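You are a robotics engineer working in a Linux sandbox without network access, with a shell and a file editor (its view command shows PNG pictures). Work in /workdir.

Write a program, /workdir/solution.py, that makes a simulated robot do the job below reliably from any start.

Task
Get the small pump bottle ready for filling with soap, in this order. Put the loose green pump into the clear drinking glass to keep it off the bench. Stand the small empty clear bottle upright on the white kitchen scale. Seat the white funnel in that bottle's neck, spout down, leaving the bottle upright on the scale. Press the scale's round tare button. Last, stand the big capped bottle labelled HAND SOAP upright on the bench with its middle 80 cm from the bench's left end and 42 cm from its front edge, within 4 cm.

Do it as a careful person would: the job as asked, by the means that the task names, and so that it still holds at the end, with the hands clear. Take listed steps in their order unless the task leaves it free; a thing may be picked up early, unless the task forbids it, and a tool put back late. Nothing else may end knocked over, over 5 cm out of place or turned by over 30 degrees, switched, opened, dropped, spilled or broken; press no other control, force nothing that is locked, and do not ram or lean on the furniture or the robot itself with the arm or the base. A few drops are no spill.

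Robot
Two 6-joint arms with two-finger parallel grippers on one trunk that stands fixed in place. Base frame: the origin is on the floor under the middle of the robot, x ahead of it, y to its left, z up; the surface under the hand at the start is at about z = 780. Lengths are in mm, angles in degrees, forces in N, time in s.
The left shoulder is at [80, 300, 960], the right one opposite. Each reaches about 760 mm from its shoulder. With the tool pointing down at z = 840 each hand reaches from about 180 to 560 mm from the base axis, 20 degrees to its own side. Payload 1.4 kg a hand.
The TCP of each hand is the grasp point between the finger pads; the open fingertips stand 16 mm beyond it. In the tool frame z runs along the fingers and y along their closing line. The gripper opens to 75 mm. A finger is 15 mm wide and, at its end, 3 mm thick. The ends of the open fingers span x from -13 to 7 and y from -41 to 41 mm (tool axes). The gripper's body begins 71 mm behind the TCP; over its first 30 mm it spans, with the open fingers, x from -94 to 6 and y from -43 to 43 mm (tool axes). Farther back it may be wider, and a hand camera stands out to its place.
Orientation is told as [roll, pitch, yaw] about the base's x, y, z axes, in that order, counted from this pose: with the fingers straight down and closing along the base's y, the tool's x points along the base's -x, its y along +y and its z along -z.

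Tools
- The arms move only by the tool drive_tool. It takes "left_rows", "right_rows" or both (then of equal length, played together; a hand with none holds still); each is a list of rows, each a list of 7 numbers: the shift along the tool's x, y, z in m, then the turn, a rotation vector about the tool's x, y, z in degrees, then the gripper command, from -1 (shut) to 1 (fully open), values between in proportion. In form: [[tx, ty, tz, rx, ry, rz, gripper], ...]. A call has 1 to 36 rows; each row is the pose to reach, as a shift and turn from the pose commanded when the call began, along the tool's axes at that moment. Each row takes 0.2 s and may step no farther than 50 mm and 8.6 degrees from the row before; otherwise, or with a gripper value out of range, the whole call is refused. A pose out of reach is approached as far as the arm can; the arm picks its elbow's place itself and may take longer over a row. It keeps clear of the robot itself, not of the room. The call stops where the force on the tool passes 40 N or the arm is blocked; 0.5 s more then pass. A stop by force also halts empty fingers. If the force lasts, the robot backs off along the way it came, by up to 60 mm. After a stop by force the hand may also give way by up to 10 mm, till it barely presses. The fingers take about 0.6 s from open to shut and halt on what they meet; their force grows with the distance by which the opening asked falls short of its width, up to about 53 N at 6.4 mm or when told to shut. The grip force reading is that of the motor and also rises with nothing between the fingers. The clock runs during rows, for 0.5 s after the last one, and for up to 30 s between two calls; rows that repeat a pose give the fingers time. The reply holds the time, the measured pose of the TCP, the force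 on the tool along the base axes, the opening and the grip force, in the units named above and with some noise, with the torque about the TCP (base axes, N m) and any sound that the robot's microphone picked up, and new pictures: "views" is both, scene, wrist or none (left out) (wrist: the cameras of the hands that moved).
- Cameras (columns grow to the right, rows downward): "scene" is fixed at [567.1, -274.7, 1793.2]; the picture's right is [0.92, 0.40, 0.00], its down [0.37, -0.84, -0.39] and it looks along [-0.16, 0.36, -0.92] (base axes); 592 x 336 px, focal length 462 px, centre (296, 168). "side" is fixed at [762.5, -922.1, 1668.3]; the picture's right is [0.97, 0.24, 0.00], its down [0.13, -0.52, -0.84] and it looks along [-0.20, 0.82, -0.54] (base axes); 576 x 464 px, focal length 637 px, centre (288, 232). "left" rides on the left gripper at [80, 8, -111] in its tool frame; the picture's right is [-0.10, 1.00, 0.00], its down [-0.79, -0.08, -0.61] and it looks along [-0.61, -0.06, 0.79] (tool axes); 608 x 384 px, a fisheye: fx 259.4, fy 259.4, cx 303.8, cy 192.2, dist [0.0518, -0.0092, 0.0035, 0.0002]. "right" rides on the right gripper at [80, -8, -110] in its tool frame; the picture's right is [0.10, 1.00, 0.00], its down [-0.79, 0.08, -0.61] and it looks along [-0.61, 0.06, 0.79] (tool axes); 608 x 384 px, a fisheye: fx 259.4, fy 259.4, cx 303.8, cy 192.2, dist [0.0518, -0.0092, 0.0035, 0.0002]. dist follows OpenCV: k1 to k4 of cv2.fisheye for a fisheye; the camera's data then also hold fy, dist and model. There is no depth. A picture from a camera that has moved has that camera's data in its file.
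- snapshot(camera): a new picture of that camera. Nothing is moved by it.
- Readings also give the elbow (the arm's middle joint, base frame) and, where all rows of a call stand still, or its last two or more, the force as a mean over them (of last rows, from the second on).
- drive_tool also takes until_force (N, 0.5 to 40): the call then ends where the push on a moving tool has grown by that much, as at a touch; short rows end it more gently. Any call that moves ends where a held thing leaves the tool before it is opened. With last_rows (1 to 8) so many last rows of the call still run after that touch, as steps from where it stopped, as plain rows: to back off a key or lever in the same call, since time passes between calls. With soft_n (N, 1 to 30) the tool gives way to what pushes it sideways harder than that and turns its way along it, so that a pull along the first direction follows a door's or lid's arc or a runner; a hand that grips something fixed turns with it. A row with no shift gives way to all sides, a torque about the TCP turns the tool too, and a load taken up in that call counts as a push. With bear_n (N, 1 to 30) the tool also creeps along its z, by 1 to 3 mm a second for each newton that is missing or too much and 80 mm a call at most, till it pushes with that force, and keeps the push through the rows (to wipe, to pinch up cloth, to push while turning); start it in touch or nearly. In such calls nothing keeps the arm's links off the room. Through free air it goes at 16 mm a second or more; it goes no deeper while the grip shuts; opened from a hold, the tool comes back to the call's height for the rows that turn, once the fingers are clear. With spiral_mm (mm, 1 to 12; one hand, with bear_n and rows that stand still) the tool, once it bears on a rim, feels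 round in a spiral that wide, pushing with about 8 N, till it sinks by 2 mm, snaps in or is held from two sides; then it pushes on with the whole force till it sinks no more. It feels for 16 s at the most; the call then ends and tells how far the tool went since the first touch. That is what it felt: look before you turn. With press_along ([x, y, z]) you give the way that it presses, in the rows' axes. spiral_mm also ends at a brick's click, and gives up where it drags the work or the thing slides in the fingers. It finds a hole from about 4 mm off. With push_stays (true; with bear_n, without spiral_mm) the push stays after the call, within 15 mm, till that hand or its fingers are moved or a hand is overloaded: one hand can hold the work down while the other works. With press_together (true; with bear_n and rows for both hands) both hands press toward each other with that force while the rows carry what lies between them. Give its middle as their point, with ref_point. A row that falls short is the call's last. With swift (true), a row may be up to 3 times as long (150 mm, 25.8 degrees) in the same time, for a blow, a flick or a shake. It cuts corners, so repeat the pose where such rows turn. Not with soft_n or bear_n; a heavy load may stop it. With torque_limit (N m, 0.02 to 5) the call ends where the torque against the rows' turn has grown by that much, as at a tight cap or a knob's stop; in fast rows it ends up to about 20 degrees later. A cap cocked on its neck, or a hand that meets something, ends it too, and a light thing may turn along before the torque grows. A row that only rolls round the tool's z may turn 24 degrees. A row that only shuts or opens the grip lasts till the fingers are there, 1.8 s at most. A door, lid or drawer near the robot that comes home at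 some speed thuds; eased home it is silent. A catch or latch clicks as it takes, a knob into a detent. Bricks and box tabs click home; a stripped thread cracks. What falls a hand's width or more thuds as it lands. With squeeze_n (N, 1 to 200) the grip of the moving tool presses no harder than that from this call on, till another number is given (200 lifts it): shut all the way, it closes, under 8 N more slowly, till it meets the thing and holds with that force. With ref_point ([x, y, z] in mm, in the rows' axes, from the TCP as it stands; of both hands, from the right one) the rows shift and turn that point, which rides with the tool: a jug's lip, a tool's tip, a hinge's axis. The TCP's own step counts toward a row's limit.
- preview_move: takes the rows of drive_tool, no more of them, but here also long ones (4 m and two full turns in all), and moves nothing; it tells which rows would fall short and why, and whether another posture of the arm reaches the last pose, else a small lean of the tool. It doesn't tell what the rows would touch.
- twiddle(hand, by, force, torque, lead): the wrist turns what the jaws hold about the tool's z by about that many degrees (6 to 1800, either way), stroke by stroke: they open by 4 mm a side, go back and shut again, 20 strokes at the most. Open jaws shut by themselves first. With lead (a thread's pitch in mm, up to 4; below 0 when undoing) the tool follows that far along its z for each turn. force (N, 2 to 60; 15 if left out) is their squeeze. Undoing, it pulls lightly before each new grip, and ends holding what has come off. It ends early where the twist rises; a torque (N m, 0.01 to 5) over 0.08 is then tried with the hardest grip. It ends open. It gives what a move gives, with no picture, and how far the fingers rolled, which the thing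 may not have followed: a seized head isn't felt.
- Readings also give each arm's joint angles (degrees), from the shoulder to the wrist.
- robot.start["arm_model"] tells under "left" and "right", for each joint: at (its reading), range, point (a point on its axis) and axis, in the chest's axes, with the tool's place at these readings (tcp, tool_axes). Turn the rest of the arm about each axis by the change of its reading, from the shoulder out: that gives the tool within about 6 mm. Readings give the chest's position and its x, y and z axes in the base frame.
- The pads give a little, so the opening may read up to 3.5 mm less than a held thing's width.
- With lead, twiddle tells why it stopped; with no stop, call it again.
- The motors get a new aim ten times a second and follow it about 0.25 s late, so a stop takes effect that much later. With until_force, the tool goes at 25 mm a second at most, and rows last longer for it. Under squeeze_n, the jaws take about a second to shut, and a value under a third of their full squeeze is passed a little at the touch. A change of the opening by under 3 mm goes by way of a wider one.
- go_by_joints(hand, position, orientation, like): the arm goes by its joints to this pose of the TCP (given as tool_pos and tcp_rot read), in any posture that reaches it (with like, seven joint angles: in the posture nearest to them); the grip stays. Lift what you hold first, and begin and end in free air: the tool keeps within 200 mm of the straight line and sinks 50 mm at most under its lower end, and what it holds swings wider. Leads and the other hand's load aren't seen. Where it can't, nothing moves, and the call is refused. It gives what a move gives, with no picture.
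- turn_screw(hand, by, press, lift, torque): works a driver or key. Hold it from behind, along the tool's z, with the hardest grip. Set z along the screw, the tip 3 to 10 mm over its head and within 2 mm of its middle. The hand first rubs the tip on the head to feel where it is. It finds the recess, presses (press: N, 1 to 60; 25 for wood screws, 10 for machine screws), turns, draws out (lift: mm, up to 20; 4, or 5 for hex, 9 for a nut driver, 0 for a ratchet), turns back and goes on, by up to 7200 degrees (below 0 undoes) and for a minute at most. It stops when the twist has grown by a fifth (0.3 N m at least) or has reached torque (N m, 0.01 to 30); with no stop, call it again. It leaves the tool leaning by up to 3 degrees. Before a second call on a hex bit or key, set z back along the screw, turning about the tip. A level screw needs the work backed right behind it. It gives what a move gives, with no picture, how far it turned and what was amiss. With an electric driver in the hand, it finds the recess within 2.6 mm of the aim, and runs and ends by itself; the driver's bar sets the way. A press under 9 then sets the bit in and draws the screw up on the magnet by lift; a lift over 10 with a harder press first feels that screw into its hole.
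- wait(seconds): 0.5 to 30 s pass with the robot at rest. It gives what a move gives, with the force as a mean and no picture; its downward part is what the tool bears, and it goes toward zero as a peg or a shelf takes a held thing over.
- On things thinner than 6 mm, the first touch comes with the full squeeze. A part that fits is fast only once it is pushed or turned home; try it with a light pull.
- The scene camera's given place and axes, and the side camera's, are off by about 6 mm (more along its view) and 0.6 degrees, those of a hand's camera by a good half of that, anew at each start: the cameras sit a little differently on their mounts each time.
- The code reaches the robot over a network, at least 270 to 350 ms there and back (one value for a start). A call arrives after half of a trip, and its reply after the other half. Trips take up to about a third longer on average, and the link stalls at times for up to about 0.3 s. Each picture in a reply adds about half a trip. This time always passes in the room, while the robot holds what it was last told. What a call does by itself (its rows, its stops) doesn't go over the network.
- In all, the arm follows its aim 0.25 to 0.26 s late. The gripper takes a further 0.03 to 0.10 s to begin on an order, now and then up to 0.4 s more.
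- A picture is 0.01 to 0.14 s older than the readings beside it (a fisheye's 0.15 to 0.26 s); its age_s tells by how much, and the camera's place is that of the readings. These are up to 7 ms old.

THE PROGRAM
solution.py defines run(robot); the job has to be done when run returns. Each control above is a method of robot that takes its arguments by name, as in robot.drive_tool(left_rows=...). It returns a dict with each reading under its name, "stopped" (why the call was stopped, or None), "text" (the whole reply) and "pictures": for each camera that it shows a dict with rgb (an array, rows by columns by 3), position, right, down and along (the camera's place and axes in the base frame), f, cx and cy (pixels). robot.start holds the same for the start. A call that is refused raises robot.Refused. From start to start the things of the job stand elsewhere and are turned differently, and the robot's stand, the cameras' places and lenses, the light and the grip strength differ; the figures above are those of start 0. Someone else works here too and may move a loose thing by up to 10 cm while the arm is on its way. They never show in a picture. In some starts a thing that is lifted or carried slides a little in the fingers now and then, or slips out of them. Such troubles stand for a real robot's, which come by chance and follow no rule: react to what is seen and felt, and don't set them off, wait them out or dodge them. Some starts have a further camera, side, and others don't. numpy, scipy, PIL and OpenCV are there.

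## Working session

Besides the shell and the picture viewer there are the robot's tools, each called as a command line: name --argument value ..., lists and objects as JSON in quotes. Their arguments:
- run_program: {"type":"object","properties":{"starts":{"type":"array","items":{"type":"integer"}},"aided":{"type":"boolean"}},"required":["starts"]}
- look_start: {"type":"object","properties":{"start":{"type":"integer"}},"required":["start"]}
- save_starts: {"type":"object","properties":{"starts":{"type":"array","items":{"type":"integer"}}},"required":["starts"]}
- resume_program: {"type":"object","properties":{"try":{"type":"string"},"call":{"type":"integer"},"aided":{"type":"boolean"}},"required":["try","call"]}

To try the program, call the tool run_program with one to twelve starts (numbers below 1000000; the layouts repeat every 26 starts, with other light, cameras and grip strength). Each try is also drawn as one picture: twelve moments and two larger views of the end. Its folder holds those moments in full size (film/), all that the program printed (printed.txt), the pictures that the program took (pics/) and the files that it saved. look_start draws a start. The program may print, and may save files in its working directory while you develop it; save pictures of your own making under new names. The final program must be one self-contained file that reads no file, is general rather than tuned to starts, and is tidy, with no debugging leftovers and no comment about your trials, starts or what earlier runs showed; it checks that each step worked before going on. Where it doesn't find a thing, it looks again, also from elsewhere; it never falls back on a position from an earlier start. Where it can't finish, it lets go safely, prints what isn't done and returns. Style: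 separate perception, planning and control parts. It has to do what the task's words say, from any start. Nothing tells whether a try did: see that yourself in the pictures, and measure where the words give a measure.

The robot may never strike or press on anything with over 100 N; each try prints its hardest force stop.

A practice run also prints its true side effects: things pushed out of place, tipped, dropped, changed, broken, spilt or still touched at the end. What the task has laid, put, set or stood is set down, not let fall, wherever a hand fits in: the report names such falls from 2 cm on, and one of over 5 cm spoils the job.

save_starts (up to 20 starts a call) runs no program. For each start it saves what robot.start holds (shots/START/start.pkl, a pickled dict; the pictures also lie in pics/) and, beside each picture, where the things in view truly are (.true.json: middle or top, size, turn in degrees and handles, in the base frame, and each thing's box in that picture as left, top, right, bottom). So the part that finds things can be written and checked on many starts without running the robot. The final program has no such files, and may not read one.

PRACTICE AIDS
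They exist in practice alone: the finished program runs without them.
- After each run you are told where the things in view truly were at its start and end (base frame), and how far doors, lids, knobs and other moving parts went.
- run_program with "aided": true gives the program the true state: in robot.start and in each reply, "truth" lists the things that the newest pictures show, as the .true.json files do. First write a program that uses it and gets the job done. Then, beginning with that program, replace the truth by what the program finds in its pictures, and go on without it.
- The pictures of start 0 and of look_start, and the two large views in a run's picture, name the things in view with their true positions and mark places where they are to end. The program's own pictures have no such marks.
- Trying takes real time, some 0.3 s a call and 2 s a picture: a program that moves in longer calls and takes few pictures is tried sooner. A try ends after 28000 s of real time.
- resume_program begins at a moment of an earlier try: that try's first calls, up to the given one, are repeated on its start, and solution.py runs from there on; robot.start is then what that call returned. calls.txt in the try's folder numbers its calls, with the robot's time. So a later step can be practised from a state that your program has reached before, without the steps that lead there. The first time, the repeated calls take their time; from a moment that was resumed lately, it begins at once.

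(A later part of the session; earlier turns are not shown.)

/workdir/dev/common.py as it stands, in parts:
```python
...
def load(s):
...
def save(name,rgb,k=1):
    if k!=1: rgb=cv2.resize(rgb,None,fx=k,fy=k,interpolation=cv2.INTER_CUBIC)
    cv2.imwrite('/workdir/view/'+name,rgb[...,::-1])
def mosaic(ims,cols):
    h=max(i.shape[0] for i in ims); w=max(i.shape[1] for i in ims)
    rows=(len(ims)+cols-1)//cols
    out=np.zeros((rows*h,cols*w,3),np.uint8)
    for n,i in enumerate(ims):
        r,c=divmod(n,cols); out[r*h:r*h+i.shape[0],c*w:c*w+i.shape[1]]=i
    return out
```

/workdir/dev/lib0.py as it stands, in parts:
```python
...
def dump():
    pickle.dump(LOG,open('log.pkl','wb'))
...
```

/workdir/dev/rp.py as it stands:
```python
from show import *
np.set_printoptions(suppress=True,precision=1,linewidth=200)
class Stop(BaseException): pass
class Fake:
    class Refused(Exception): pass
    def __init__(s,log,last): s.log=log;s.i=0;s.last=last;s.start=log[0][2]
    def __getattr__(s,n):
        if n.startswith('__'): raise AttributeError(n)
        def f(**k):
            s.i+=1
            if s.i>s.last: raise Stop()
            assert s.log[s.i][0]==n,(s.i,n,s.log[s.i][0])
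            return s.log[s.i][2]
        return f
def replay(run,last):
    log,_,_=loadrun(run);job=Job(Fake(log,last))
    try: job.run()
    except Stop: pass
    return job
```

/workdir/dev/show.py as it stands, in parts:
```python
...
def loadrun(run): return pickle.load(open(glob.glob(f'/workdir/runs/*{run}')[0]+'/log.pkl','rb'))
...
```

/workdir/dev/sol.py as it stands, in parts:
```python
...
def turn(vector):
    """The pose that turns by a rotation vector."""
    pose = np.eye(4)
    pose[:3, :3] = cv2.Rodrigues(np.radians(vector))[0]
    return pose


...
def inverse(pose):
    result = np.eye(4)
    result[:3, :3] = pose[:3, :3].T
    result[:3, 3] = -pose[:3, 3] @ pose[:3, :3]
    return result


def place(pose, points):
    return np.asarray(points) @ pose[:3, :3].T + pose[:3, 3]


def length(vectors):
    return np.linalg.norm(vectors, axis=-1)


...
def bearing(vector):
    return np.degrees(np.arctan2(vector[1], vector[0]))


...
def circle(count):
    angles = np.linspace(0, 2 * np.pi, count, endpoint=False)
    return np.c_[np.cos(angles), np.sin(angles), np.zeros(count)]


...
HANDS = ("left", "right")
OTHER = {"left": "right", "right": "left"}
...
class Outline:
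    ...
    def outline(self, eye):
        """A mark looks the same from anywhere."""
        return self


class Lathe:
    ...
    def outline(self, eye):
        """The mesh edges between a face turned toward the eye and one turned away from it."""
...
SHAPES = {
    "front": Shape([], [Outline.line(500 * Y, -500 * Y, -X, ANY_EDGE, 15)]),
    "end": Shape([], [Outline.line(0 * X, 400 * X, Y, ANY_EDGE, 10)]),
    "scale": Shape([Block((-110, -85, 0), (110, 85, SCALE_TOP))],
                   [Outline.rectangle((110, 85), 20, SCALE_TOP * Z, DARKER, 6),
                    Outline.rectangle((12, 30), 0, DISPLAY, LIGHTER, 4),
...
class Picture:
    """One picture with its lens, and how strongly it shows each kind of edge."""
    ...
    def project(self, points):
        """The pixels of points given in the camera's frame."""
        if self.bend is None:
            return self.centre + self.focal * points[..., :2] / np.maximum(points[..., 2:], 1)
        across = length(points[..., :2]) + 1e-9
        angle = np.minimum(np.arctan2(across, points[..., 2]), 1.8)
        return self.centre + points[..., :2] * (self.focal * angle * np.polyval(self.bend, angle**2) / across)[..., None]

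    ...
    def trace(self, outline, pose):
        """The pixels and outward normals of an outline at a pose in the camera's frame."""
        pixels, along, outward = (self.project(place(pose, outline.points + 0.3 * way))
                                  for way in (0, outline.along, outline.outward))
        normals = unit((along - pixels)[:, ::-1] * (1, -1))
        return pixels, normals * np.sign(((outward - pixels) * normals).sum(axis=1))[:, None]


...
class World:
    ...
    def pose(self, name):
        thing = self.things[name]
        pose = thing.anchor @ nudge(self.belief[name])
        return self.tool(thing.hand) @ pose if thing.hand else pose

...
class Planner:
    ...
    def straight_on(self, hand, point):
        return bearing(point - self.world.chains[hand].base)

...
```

View /workdir/view/a.png

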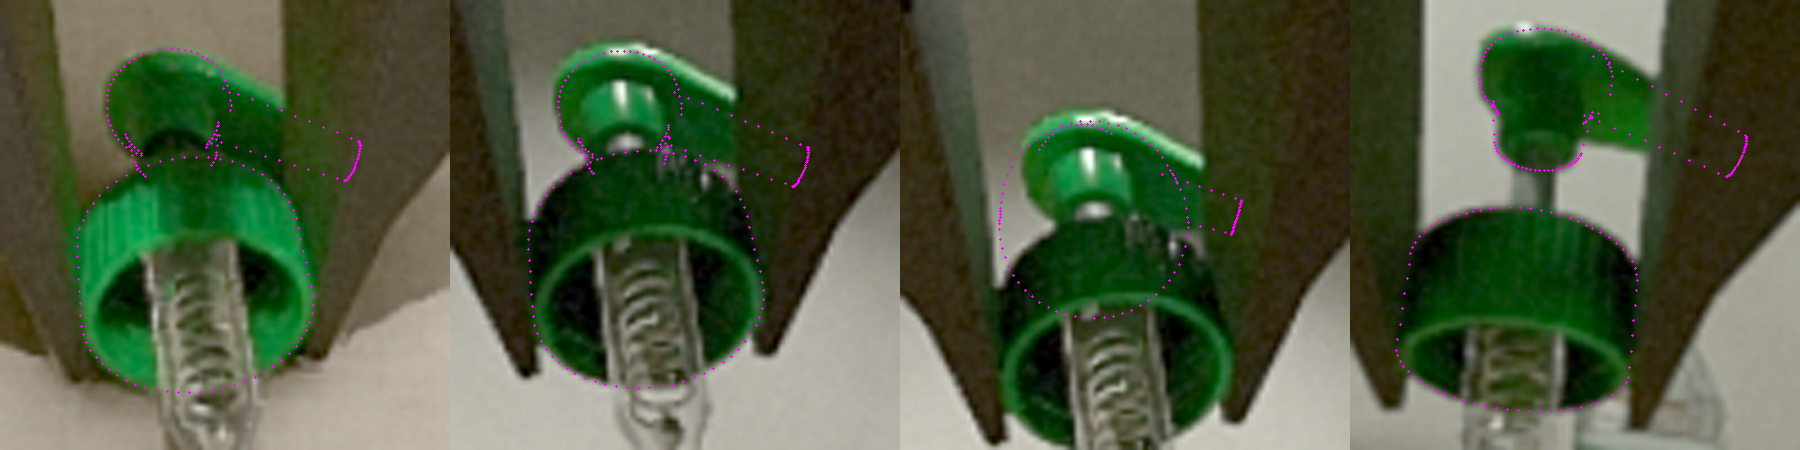

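```bash
cd /workdir/dev; cat > trs <<'EOF'
#!/bin/bash
./tr $1 $2 $3 ${4:-160} | awk '/SEEK_IN_HAND/{s=1;next} s&&/ look /{next} {s=0} !/ try |REACH|LOWER|VIEW|RECOVER/'
EOF
chmod +x trs; ./trs 025_start42 66 85; SZ=400 python show.py funnel 025_start42 78 79 81 82 85
```

```text
 66 move right t 171.2 [ 597.3 -301.6 847. ] err [ 0.5 -0.6 -0.9] F [-4.5 0.4 1.5] w 75.1
 67 look right [ 0.2 -0.8 0.8] sca0.40 soa0.59 fun0.91
 68 move right t 173.6 [ 597.4 -301.3 848.2] err [ 1.2 -0.4 -0.1] F [ 3.1 0.4 -1.4] w 75.1
 69 grip (0, 12) w 63.5 15.4
 70 look right [-0.3 -0.1 -0.2] sca0.45 soa0.61 fun0.91 grip [ 60.3 -0. 29.9 0.2 -114.7 -0.2]
 70 PUT_DOWN funnel right
 71 true small funnel [598, -301, 816] -> [597, -301, 840]
 71 move right t 178.9 [ 596.7 -300.1 872. ] err [-0.3 0.8 0.4] F [ 0.4 -0.7 -3.3] w 63.5
 72 look right [-0.3 -0.3 -0.2] sca0.76 soa0.64 fun0.92 grip [ 60.2 -0.3 30. 0.2 -114.7 -0.3]
 73 true small funnel [598, -301, 840] -> [601, 81, 980]
 73 move right t 188.2 [ 599.6 78.4 1012.8] err [ 0.5 -0.3 -0.1] F [5.3 3.4 0.9] w 63.5
 73 SECOND_CAMERA right
 74 move left t 193.2 [ 414.1 153.2 1047. ] err [-0.2 -2.5 -2.4] F [3.2 0.9 2.2] w 75.1
 76 look right [ 0.5 -0.7 -1.3] soa0.53 fun0.86 bot0.71 end0.95 grip [ 60.7 1. 29.6 0.2 -114.8 0.6]
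 76 look left [1.2 0.5 1.1] sca0.79 soa0.59 pum0.50 fun0.71 gla0.76 bot0.61
 77 true small funnel [600, 81, 980] -> [600, 81, 969]
 77 move right t 197.6 [ 599.1 78.1 1000.4] err [ 0.1 0.4 -1.4] F [6.9 4.1 1.3] w 63.5
 79 look right [ 0.2 -0.1 -0. ] soa0.51 fun0.87 bot0.75 end0.94 grip [ 60.3 0.9 29.7 -0.8 -114.4 0.9]
 79 look left [ 0.2 -0.1 0.2] sca0.80 soa0.60 pum0.51 fun0.66 gla0.78 bot0.62
 80 true small funnel [600, 81, 969] -> [601, 82, 962]
 80 move right t 202.0 [600.1 78.9 992.3] err [0.6 1.1 8. ] F [-1.5 -2. 1.4] w 63.5
 82 look right [0.1 0.3 0.9] soa0.54 fun0.86 bot0.62 end0.95 grip [ 60.6 0.6 29.6 -1.2 -114.7 0.7]
 82 look left [-0. -0. -0.] sca0.81 soa0.62 pum0.52 fun0.67 gla0.75 bot0.60
 83 true clear bottle [599, 80, 862] -> [610, 89, 864]
 83 true small funnel [601, 82, 962] -> [613, 92, 952]
 83 move right t 207.8 [605.9 81.1 981. ] err [ 6.4 3.4 21.7] F [0.6 0.6 4.4] w 63.4
 85 look right [-0.4 1. 0.8] soa0.56 fun0.55 bot0.37 end0.94 grip [ 59.4 2.3 30.4 -0.4 -115.3 2.2]
 85 look left [-0. -0. 0.2] sca0.84 soa0.63 pum0.53 fun0.25 gla0.73 bot0.11
 85 SEEK_NEARBY bottle
 85 find bottle right 0.15[755. 231.] 0.14[720. 227.] 0.13[747. 172.] 0.11[668. 169.]
```

```bash
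cd /workdir/dev; cat > t54.py <<'EOF'
from show import *
np.set_printoptions(suppress=True,precision=1)
run=sys.argv[1];log,looks,_=loadrun(run);ims=[]
for i,c,cam,P,sup,op,tools in looks:
    if str(i) in sys.argv[2:] and len(sup)>1:
        j=next(j for j in range(i,0,-1) if c in log[j][2]['pictures']);pic=Picture(c,log[j][2]['pictures'][c])
        m=pic.project(place(inverse(cam)@P['bottle'],135*Z));x0,y0=np.maximum(m-55,0).astype(int)
        im=cv2.resize(pic.rgb[y0:y0+110,x0:x0+110].astype(np.uint8),None,fx=4,fy=4,interpolation=cv2.INTER_CUBIC)
        for n in ('funnel','bottle'):
            rel=inverse(cam)@P[n];o=SHAPES[n].outline(inverse(rel)[:3,3]);px,_=pic.trace(o,rel)
            for p in px[::2]: cv2.circle(im,tuple(((p-(x0,y0)+.5)*4).astype(int)),1,(255,0,255) if n=='funnel' else (0,255,0),-1)
        ims.append(im[::-1,::-1].copy())
        T={t['name']:t['centre'] for t in log[j][2].get('truth') or []}
        print(i,c,'tip',P['funnel'][:3,3],'mid',place(P['funnel'],36*Z),T.get('small funnel'),'neck',place(P['bottle'],128*Z),T.get('clear bottle'))
save('a.png',mosaic(ims,4))
EOF
python t54.py 025_start42 79 82
```

```text
Traceback (most recent call last):
  File "/workdir/dev/t54.py", line 13, in <module>
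    T={t['name']:t['centre'] for t in log[j][2].get('truth') or []}
                 ~^^^^^^^^^^
KeyError: 'centre'
```

View /workdir/view/a.png

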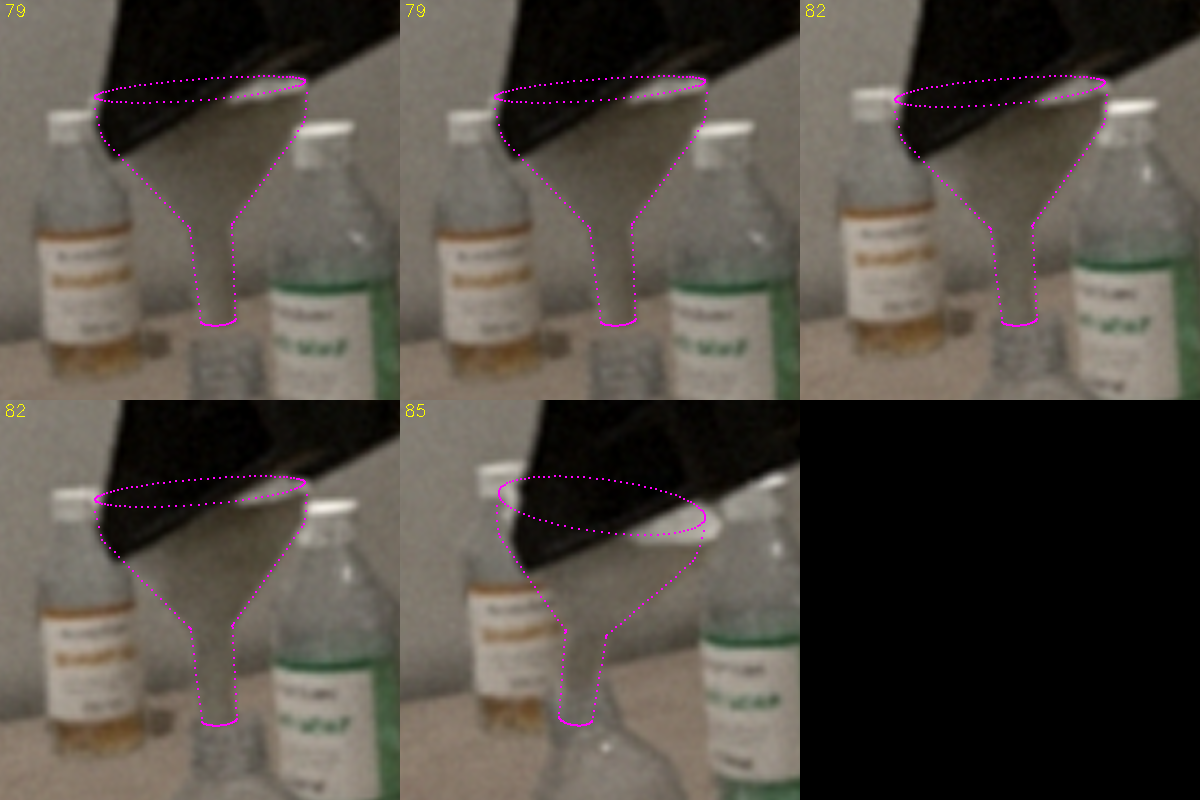

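```bash
cd /workdir/dev; sed -i "s/t\['centre'\] for/t.get('centre') for/" t54.py; python t54.py 025_start42 79 82
```

```text
79 right tip [600.9  79.6 933.2] mid [600.8  79.6 969.2] [600.0, 81.0, 969.0] neck [600.7  79.3 926.1] [599.0, 80.0, 862.0]
79 left tip [601.3  79.8 933.4] mid [601.   79.7 969.4] [600.0, 81.0, 969.0] neck [600.7  79.2 926.2] [599.0, 80.0, 862.0]
82 right tip [602.4  80.8 925.9] mid [601.7  80.7 961.9] [601.0, 82.0, 962.0] neck [600.7  79.2 926.2] [599.0, 80.0, 862.0]
82 left tip [602.5  80.8 926.1] mid [602.   80.8 962.1] [601.0, 82.0, 962.0] neck [600.8  79.2 926.2] [599.0, 80.0, 862.0]
```

View /workdir/view/a.png

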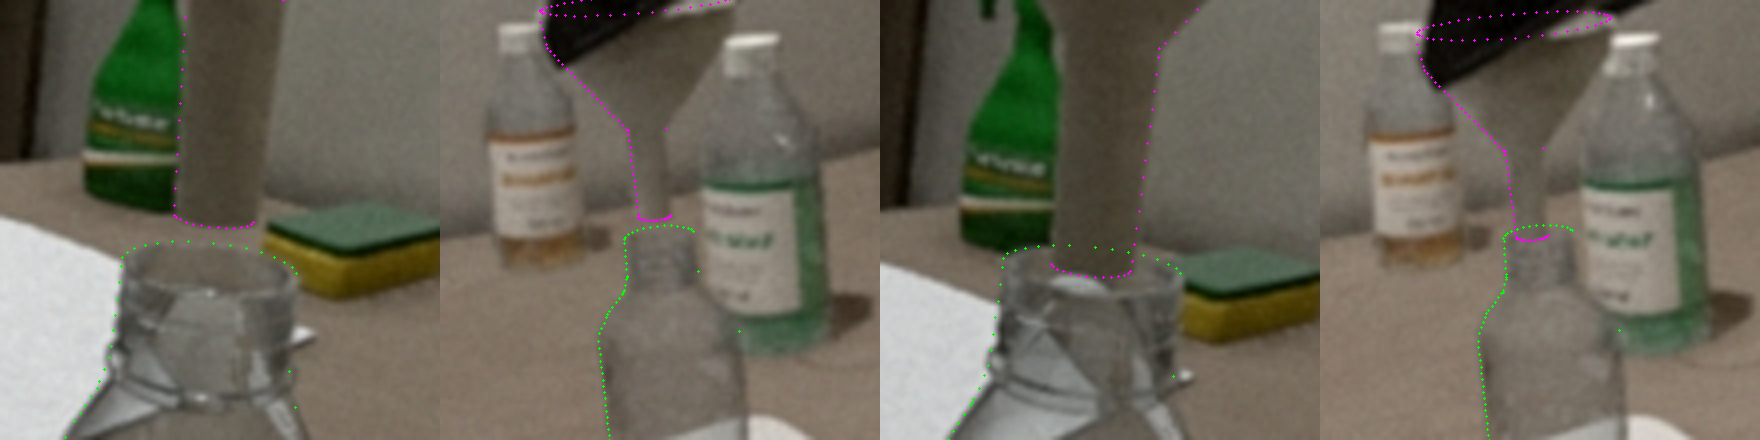

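```bash
cd /workdir/dev; cat > t55.py <<'EOF'
from show import *
np.set_printoptions(suppress=True,precision=1,linewidth=200)
for d in sorted(glob.glob('/workdir/runs/'+sys.argv[1]+'*')):
    log,looks,_=pickle.load(open(d+'/log.pkl','rb'));seq={}
    for i,c,cam,P,sup,op,tools in looks:
        if 'funnel' in P and 'bottle' in P and log[i][0]=='snapshot' and log[i-1][0]=='snapshot' and c!='scene':
            o=P['funnel'][:3,3]-place(P['bottle'],128*Z)
            hand=OTHER[c];out=bearing(tools[hand][:3,2])
            if length(o[:2])<15 and -20<o[2]<14: seq[i]=place(turn(-out*Z),o)
    print(d[-11:],*seq.values())
EOF
python t55.py '02[015]'
```

```text
/020_start0 [-0.4  1.1  5.2] [-1.3  1.8 -9.7]
020_start17 [1.4 2.1 7.2] [-0.1  0.5  9.3] [-0.1  0.5 -8. ]
020_start18 [-0.   1.1  7.7] [ 0.4  0.1 -5.9]
020_start20 [-0.2 -0.1  7.4] [ 0.3  0.4 -9. ]
/020_start3 [0.1 1.5 9.7] [-0.2  2.1  7. ] [-0.1  1.8  7.3] [-0.1  1.8 -8.4]
/020_start5 [-0.3  1.5  6.1] [ 0.9  2.1 -6.5]
021_start23
021_start24 [-0.4  0.8  6.9] [ -1.    0.6 -10.4]
021_start25
021_start27 [-0.5  2.9  9.7] [-0.1  0.3  6.3] [ 1.7 -1.  -9.9]
021_start28 [-0.1 -0.4  7.7] [ 0.3  0.2 -9.2]
021_start30 [0.  0.1 9.3] [-1.   0.  -8.9]
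021_start32 [-0.5  1.6  7.3] [-0.9 -0.7  8.5] [ -2.4  -0.1 -12.3]
021_start33 [0.1 1.7 8.9] [0.2 0.9 6. ] [ -6.5  -0.5 -14.4]
021_start34 [14.   4.7  3.4] [0.3 1.2 8.2] [-0.1  0.6 -8.8]
021_start35 [-1.   0.4  7.3] [ 1.5 -0.1 -9.2]
021_start36 [-1.1 -0.7  7.6] [-0.1  0.7 -7.9]
021_start37 [-0.1 -0.1  6.5] [ 1.   0.3 -8.7]
025_start23 [0.4 1.1 8.2] [ 0.1  1.3 -6.8]
025_start25 [ 0.8  1.2 10.1] [-0.5  0.3 -9.3]
025_start38 [0.3 2.2 8.1] [0.2 1.3 8. ] [-1.6  0.5 -9.1]
025_start39 [-1.   0.   9.2] [5.5 0.4 0.5] [ 5.9 -0.   0.6] [4.7 0.  0.3]
025_start40 [0.9 1.1 8.2] [ 1.5  1.2 -8.1]
025_start41
025_start42 [1.  0.2 7.3] [2.3 0.3 0.1] [ 13.    1.7 -10.6] [ 0.  -0.   8.7] [ 0.2 -1.4 -7. ]
025_start43 [-0.3  0.3  9.4] [ 0.6  0.5 -7.7]
025_start44 [ 0.8  1.2 10. ] [-1.   0.4  9.3] [-1.1 -0.4 -8.5]
025_start45 [1.5 1.1 6.1] [ 0.3 -0.2  7.4] [ 0.6 -0.9 -8.1]
025_start46 [ 0.6 -0.1  6.4] [ 0.4  0.8 -7.2]
025_start47
```

```bash
cd /workdir/dev; n=$(grep -n "SECOND_CAMERA" ../runs/025_start39/trace.txt | tail -1 | cut -d: -f2 | awk '{print $1}'); ./trs 025_start39 $((n-1)) $((n+22)) | grep -v "look left"; n=$(grep -n "SECOND_CAMERA" ../runs/021_start33/trace.txt | tail -1 | cut -d: -f2 | awk '{print $1}'); ./trs 021_start33 $((n+6)) $((n+14)); cat > t56.py <<'EOF'
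from show import *
np.set_printoptions(suppress=True,precision=2,linewidth=200)
log,looks,moves=loadrun(sys.argv[1])
for h,b,want,cmd,got,load,held in moves:
    if held=='funnel' and abs(want-b).max()<12: print(h[0],b.round(),'want',want-b,'got',got-b,'lead',cmd-got)
EOF
python t56.py 025_start39 | tail -5; python t56.py 021_start33 | tail -3; python t56.py 025_start42 | sed -n 2,3p
```

```text
 98 true small funnel [450, -156, 822] -> [487, 2, 1021]
 99 true small funnel [487, 2, 1021] -> [540, 132, 976]
 99 move right t 262.9 [ 540.2 140.7 1009.6] err [-1.3 -0.3 -4.7] F [4.6 4.4 1.1] w 62.3
 99 SECOND_CAMERA right
100 move left t 267.5 [ 368.2 197.3 1081.1] err [ 0.4 -0.7 1.1] F [0.4 0.3 0.5] w 75.0
102 look right [-4.8 1.9 -2.7] soa0.43 fun0.85 end0.89 bot0.61 grip [ 56.6 -0.8 35.5 4.2 -121.8 -3.7]
103 true small funnel [540, 132, 976] -> [545, 133, 982]
103 move right t 271.8 [ 543.7 141.1 1013. ] err [-0.6 0. -0.2] F [-7.6 -6.5 -3.9] w 62.3
105 look right [-2.7 2.2 0.5] soa0.49 fun0.84 end0.87 bot0.62 grip [ 56.6 -1. 35. 4.2 -122.9 -3.7]
106 true small funnel [545, 133, 982] -> [547, 130, 962]
106 move right t 276.1 [544.6 140.9 994.3] err [ 0.2 -0.3 -6.4] F [-0.8 0.1 1. ] w 62.3
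107 true small funnel [547, 130, 962] -> [547, 130, 970]
107 move right t 278.0 [ 544. 141.3 1001.7] err [-0.1 -0.1 1.1] F [-7. -6.2 -2.3] w 62.3
109 look right [-0.2 -0.8 -0.9] soa0.47 fun0.85 end0.88 bot0.66 grip [ 56.5 -0.9 34.7 4.4 -123.1 -3.6]
110 true clear bottle [547, 129, 862] -> [549, 131, 863]
110 true small funnel [547, 130, 970] -> [553, 134, 962]
110 move right t 282.5 [548.2 144.4 994. ] err [ 3.3 3. 10.6] F [6.5 5.4 3. ] w 62.3
112 look right [-0.6 -0. -1.3] soa0.49 fun0.81 end0.89 bot0.56 grip [ 56.9 -0.6 34.7 4.7 -123.2 -3.4]
112 SEEK_NEARBY bottle
112 find bottle right 0.13[646. 209.] 0.12[693. 229.] 0.12[650. 279.] 0.11[675. 290.]
113 move right t 287.2 [546.7 143.4 993.3] err [2.4 2.5 9.1] F [6.4 4.5 2.9] w 62.3
115 look right [-0.3 -0.1 -1.3] soa0.48 fun0.83 end0.87 bot0.56 grip [ 56.5 -0.8 35.1 4.9 -122.7 -3.8]
115 SEEK_NEARBY bottle
115 find bottle right 0.13[642. 287.] 0.11[646. 207.] 0.11[606. 239.] 0.10[617. 222.]
116 move right t 292.1 [545.4 141.8 992.5] err [1.8 1.4 8.4] F [5.6 5. 2.9] w 62.3
118 look right [-0.1 -0.3 -0.2] soa0.47 fun0.82 end0.87 bot0.64 grip [ 56.8 -0.7 35.2 5. -122.3 -3.8]
119 true small funnel [551, 132, 962] -> [549, 131, 930]
119 move right t 297.9 [544.5 140.5 960.5] err [ 0.3 -0. 1.1] F [0.6 1.3 2.1] w 62.3
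121 look right [-0.2 -0.4 0.6] sca0.49 soa0.54 fun0.86 end0.84 bot0.58 grip [ 56.4 -0.5 35.5 5.4 -122.8 -3.8]
121 LET_GO right
 85 look right [-1.1 1.1 -0.4] soa0.60 fun0.92 bot0.72 end0.97 grip [ 57.8 0.3 37.2 4.8 -119.4 -2.5]
 85 look left [-0.2 -0.3 0.2] fro0.84 sca0.80 soa0.51 pum0.48 fun0.71 gla0.81 bot0.69
 86 true small funnel [546, 135, 970] -> [546, 135, 974]
 86 move right t 205.2 [ 540.7 141.8 1006. ] err [-1. 0.3 3.4] F [-6.2 -5.1 -1.7] w 63.9
 87 true small funnel [546, 135, 974] -> [547, 135, 968]
 87 move right t 207.0 [541.5 141.6 999.6] err [-0.1 0.1 -3. ] F [-0.3 0.7 2.4] w 63.9
 89 look right [-0.4 0.6 0.8] soa0.60 fun0.91 bot0.69 end0.98 grip [ 57.6 0.5 37.1 4.8 -119.6 -2.4]
 89 look left [-0.2 -0.1 0.1] fro0.78 sca0.80 soa0.55 pum0.52 fun0.82 gla0.76 bot0.67
 90 true small funnel [547, 135, 968] -> [547, 133, 948]
 90 move right t 211.5 [541.3 140.8 981.9] err [-0.2 -0.2 -3.5] F [5.3 5.5 0.5] w 63.9
 92 look right [-0.8 0.6 -0.8] soa0.62 fun0.86 bot0.74 end0.98 grip [ 57.6 -0.2 37.3 4.8 -119.4 -3. ]
 92 look left [-0. -0.2 -0. ] fro0.78 sca0.83 soa0.63 pum0.76 fun0.58 gla0.81 bot0.68
 93 true small funnel [547, 133, 948] -> [548, 134, 930]
 93 move right t 216.5 [541.4 141.7 962.1] err [-0.7 0.1 1.6] F [-0.9 0.5 0.5] w 63.9
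r [41. 51. 30. 41. -2.  2.] want [ 0.07  0.15 -1.56  1.3   0.03  0.02] got [ 0.05 -0.1  -1.24  1.03 -0.04  0.01] lead [-0.08  0.85 -0.98  0.68 -0.06  0.19]
r [41. 51. 29. 42. -2.  2.] want [ 0.09 -0.91  5.95 -5.31  0.06 -0.27] got [ 0.11 -1.14  5.29 -6.33  0.19 -0.17] lead [-0.03 -0.71  1.01  0.54 -0.12 -0.14]
r [41. 50. 34. 36. -2.  2.] want [ 0.02 -1.29  3.9  -1.93  0.03 -0.26] got [ 0.01 -1.53  3.39 -2.75 -0.04 -0.14] lead [-0.01 -0.77  0.86  0.34 -0.01 -0.3 ]
r [41. 48. 38. 33. -2.  2.] want [-0.03 -0.18  1.28  0.28 -0.08  0.03] got [-0.04 -0.66  1.2  -0.54 -0.03 -0.02] lead [-0.02 -0.41  0.44  1.21 -0.13 -0.22]
r [41. 47. 39. 32. -2.  2.] want [ 0.05  0.98  4.62 -3.78 -0.01 -0.05] got [-0.    0.86  4.74 -4.   -0.12 -0.02] lead [ 0.07  0.87  0.26 -0.15 -0.01 -0.25]
r [45. 46. 38. 35. 16. 13.] want [-0.1   0.19  0.36 -0.42 -0.11 -0.02] got [-0.06  0.31  0.69 -0.66 -0.    0.02] lead [-0.28  0.92 -0.52  0.17 -0.3   0.27]
r [45. 46. 39. 34. 16. 13.] want [-0.09 -0.49  4.32 -3.92 -0.08 -0.01] got [-0.11 -0.26  4.43 -3.88 -0.15  0.03] lead [-0.24 -0.87  0.24 -0.52 -0.23  0.21]
r [45. 46. 43. 30. 16. 13.] want [-0.16  0.72  3.27 -3.77 -0.31  0.46] got [-0.14  0.33  3.81 -4.19 -0.43  0.36] lead [-0.24  1.04 -0.15  0.05 -0.18  0.32]
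r [34. 48. 39. 30. -2. -3.] want [ 0.15 -1.11  4.98 -4.77  0.33 -0.22] got [ 0.16 -0.81  4.55 -4.37  0.29 -0.21] lead [ 0.2  -1.32  0.79 -0.89  0.15 -0.18]
r [34. 47. 43. 26. -2. -3.] want [-0.03  0.57  2.18 -2.11 -0.01  0.1 ] got [ 0.03  0.11  1.99 -2.5   0.01  0.02] lead [ 0.1   0.9   0.54 -0.1   0.13  0.03]
```

```bash
cd /workdir/dev; export OMP_NUM_THREADS=1; cat > t57.py <<'EOF'
from rp import *
j=replay('025_start41',85);w=j.world;pl=j.planner
pickle.dump(w,open('w41.pkl','wb'))
p=w.pose('funnel');print(p, bearing(p[:3,2]))
for h in HANDS: print(h,pl.straight_on(h,p[:3,3]),[round(length((place(p,z*Z)-w.chains[h].base)[:2])) for z in (0,36,72)])
EOF
python t57.py; ./trs 025_start41 76 85; grep -h "true small funnel \[.*, 816\] -> \[.*, 799\]" ../runs/0*/trace.txt
```

```text
Trouble: the funnel is not where it was
Trouble: no hand can take the funnel where it is
[[ -0.6   0.4  -0.7 763.4]
 [ -0.8  -0.2   0.5 -48. ]
 [  0.    0.9   0.4 780.8]
 [  0.    0.    0.    1. ]] 143.18547526703622
left -26.32568713989765 [785, 753, 721]
right 19.71347353669102 [747, 730, 713]
 76 look left [-0.3 0.4 -0.2] sca0.91 soa0.74 fun0.79 bot0.59
 77 move left t 166.1 [ 60.3 533. 1058.7] err [-4.7 0.8 1.4] F [0.6 2.8 4. ] w 74.7
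 78 look scene 0 fro0.95 sca0.88 soa0.67 pum0.63 fun0.87 gla0.94 bot0.64 end0.94
 78 look scene 0 fro0.95 sca0.88 soa0.67 pum0.64 fun0.87 gla0.95 bot0.64 end0.95
 78 BRING funnel
 78 plan grasp funnel ('left', 1.5, 'tilt', 55)
 78 PICK funnel
 79 true small funnel [662, 16, 816] -> [733, -32, 801]
 79 move left t 175.6 [604. 38.9 887.8] err [ 2.8 7.6 -3.9] F [-0.1 -0.5 2.1] w 74.7
 80 look left [0.9 0.7 1. ] soa0.55 fun0.26
 80 SEEK_NEARBY funnel
 80 find funnel left 0.30[ 787. -134.] 0.29[ 808. -132.] 0.23[ 748. -130.] 0.22[675. -19.]
 80 LOSE funnel
 80 TROUBLE the funnel is not where it was
 81 move left t 179.7 [ 605.8 40.6 1008.8] err [ 1.2 1.2 -1.7] F [-4.9 1.8 -1.3] w 74.7
 82 move left t 185.8 [ 61.8 530.9 1057.6] err [-2.9 -1.5 0.1] F [1.7 1.2 2.1] w 74.7
 83 look scene 0 fro0.95 sca0.87 soa0.69 pum0.65 gla0.94 bot0.63 end0.95
 83 look scene 0 fro0.95 sca0.87 soa0.69 pum0.63 gla0.94 bot0.64 end0.95
 83 LOCATE funnel
 83 find funnel scene 0.61[ 914. -234.] 0.58[ 887. -230.] 0.54[699. -23.] 0.49[ 556. -307.]
 83 find funnel scene 0.78[765. -47.] 0.60[674. -27.] 0.59[766. 19.] 0.55[679. 34.]
 84 move right t 193.8 [594.3 -84.9 967. ] err [-0. 1. 1.5] F [ 1.8 -0.7 1.6] w 75.1
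 85 CHOOSE funnel
 85 look right [ 0.4 -0.2 -1.4] sca0.84 soa0.64 bot0.58 end0.85
 85 look right [0.2 0.1 0.1] fun0.70
 85 look scene 0 fro0.95 sca0.87 soa0.68 pum0.63 gla0.95 bot0.64 end0.95 fun0.76
 85 BRING funnel
 85 plan grasp funnel None
 85 RAKE funnel
 85 TROUBLE no hand can take the funnel where it is
```

```bash
cd /workdir/dev; cat t48.py | head -20; python t48.py | cut -c1-170 | tail -30
```

```text
import glob,re,numpy as np
for f in sorted(glob.glob('/workdir/runs/0*/trace.txt')):
    L=open(f).read().split('\n');held=None;seen=set();step=''
    for i,l in enumerate(L):
        if 'PICK' in l or 'TARE' in l: step=' '.join(l.split()[1:])
        if 'PUT_DOWN' in l: seen.add(l.split()[2][:4])
        m=re.search(r'true (.*) (\[.*\]) -> (\[.*\])',l)
        if m:
            key={'green pump':'pump','clear bottle':'bott','small funnel':'funn','soap refill bottle':'soap'}.get(m[1],m[1])
            a,b=np.array(eval(m[2])),np.array(eval(m[3]))
            if key not in seen and np.linalg.norm(b-a)>25:
                seen.add(key);t=[x for x in L[i:i+60] if 'try funnel' in x and float(x.split()[3])>.7]
                print(f.split('/')[-2],l.split()[0],step,'|',key,a,b-a,'dir %.0f'%np.degrees(np.arctan2(*(b-a)[1::-1])),t[0].split(']')[1] if t else '')
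012_start1 160 PICK soap | funn [ 756. -225.  816.] [ 11. -23. -17.] dir -64 
012_start6 62 PICK funnel | funn [ 653. -219.  816.] [-54. -65. -17.] dir -130 
012_start9 11 PICK pump | tumbler [ 318. -143.  826.] [-29. -52.   0.] dir -119 
017_start2 112 PICK soap | soap [681. 106. 868.] [ 2. -1. 26.] dir -27 
017_start6 64 PICK funnel | funn [ 653. -219.  816.] [ 98. -56. -17.] dir -30  67 160
018_start6 115 PICK soap | soap [733. -62. 868.] [ 2.  1. 25.] dir 27 
019_start16 63 PICK funnel | funn [ 598. -301.  816.] [ 85.  -2. -17.] dir -1  66 179
021_start23 62 PICK funnel | funn [647. -41. 816.] [ 58. -69. -17.] dir -50  67 118
021_start24 62 PICK funnel | funn [ 614. -225.  816.] [-63. -70. -17.] dir -132  66 52
021_start33 13 PICK pump | tumbler [378. -98. 826.] [36. 47.  0.] dir 53 
022_start23 1  | pump [319. 149. 844.] [151. -84. -50.] dir -29 
022_start23 1  | bott [551. 330. 862.] [  46. -151.  -18.] dir -73 
022_start23 1  | funn [ 704. -111.  799.] [-57.  70.  17.] dir 129 
023_start23 1  | pump [319. 149. 844.] [151. -84. -50.] dir -29 
023_start23 1  | bott [551. 330. 862.] [  46. -151.  -18.] dir -73 
023_start23 1  | funn [ 704. -111.  799.] [-57.  70.  17.] dir 129 
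024_start23 1  | pump [319. 149. 844.] [151. -84. -50.] dir -29 
024_start23 1  | bott [551. 330. 862.] [  46. -151.  -18.] dir -73 
024_start23 1  | funn [ 704. -111.  799.] [-57.  70.  17.] dir 129 
025_start41 79 PICK funnel | funn [662.  16. 816.] [ 71. -48. -15.] dir -34 
025_start43 68 PICK funnel | funn [ 602. -294.  816.] [-95.   1. -17.] dir 179  66 4
025_start47 36 PICK pump | tumbler [293. 143. 826.] [  6. 113.  -9.] dir 87 
```

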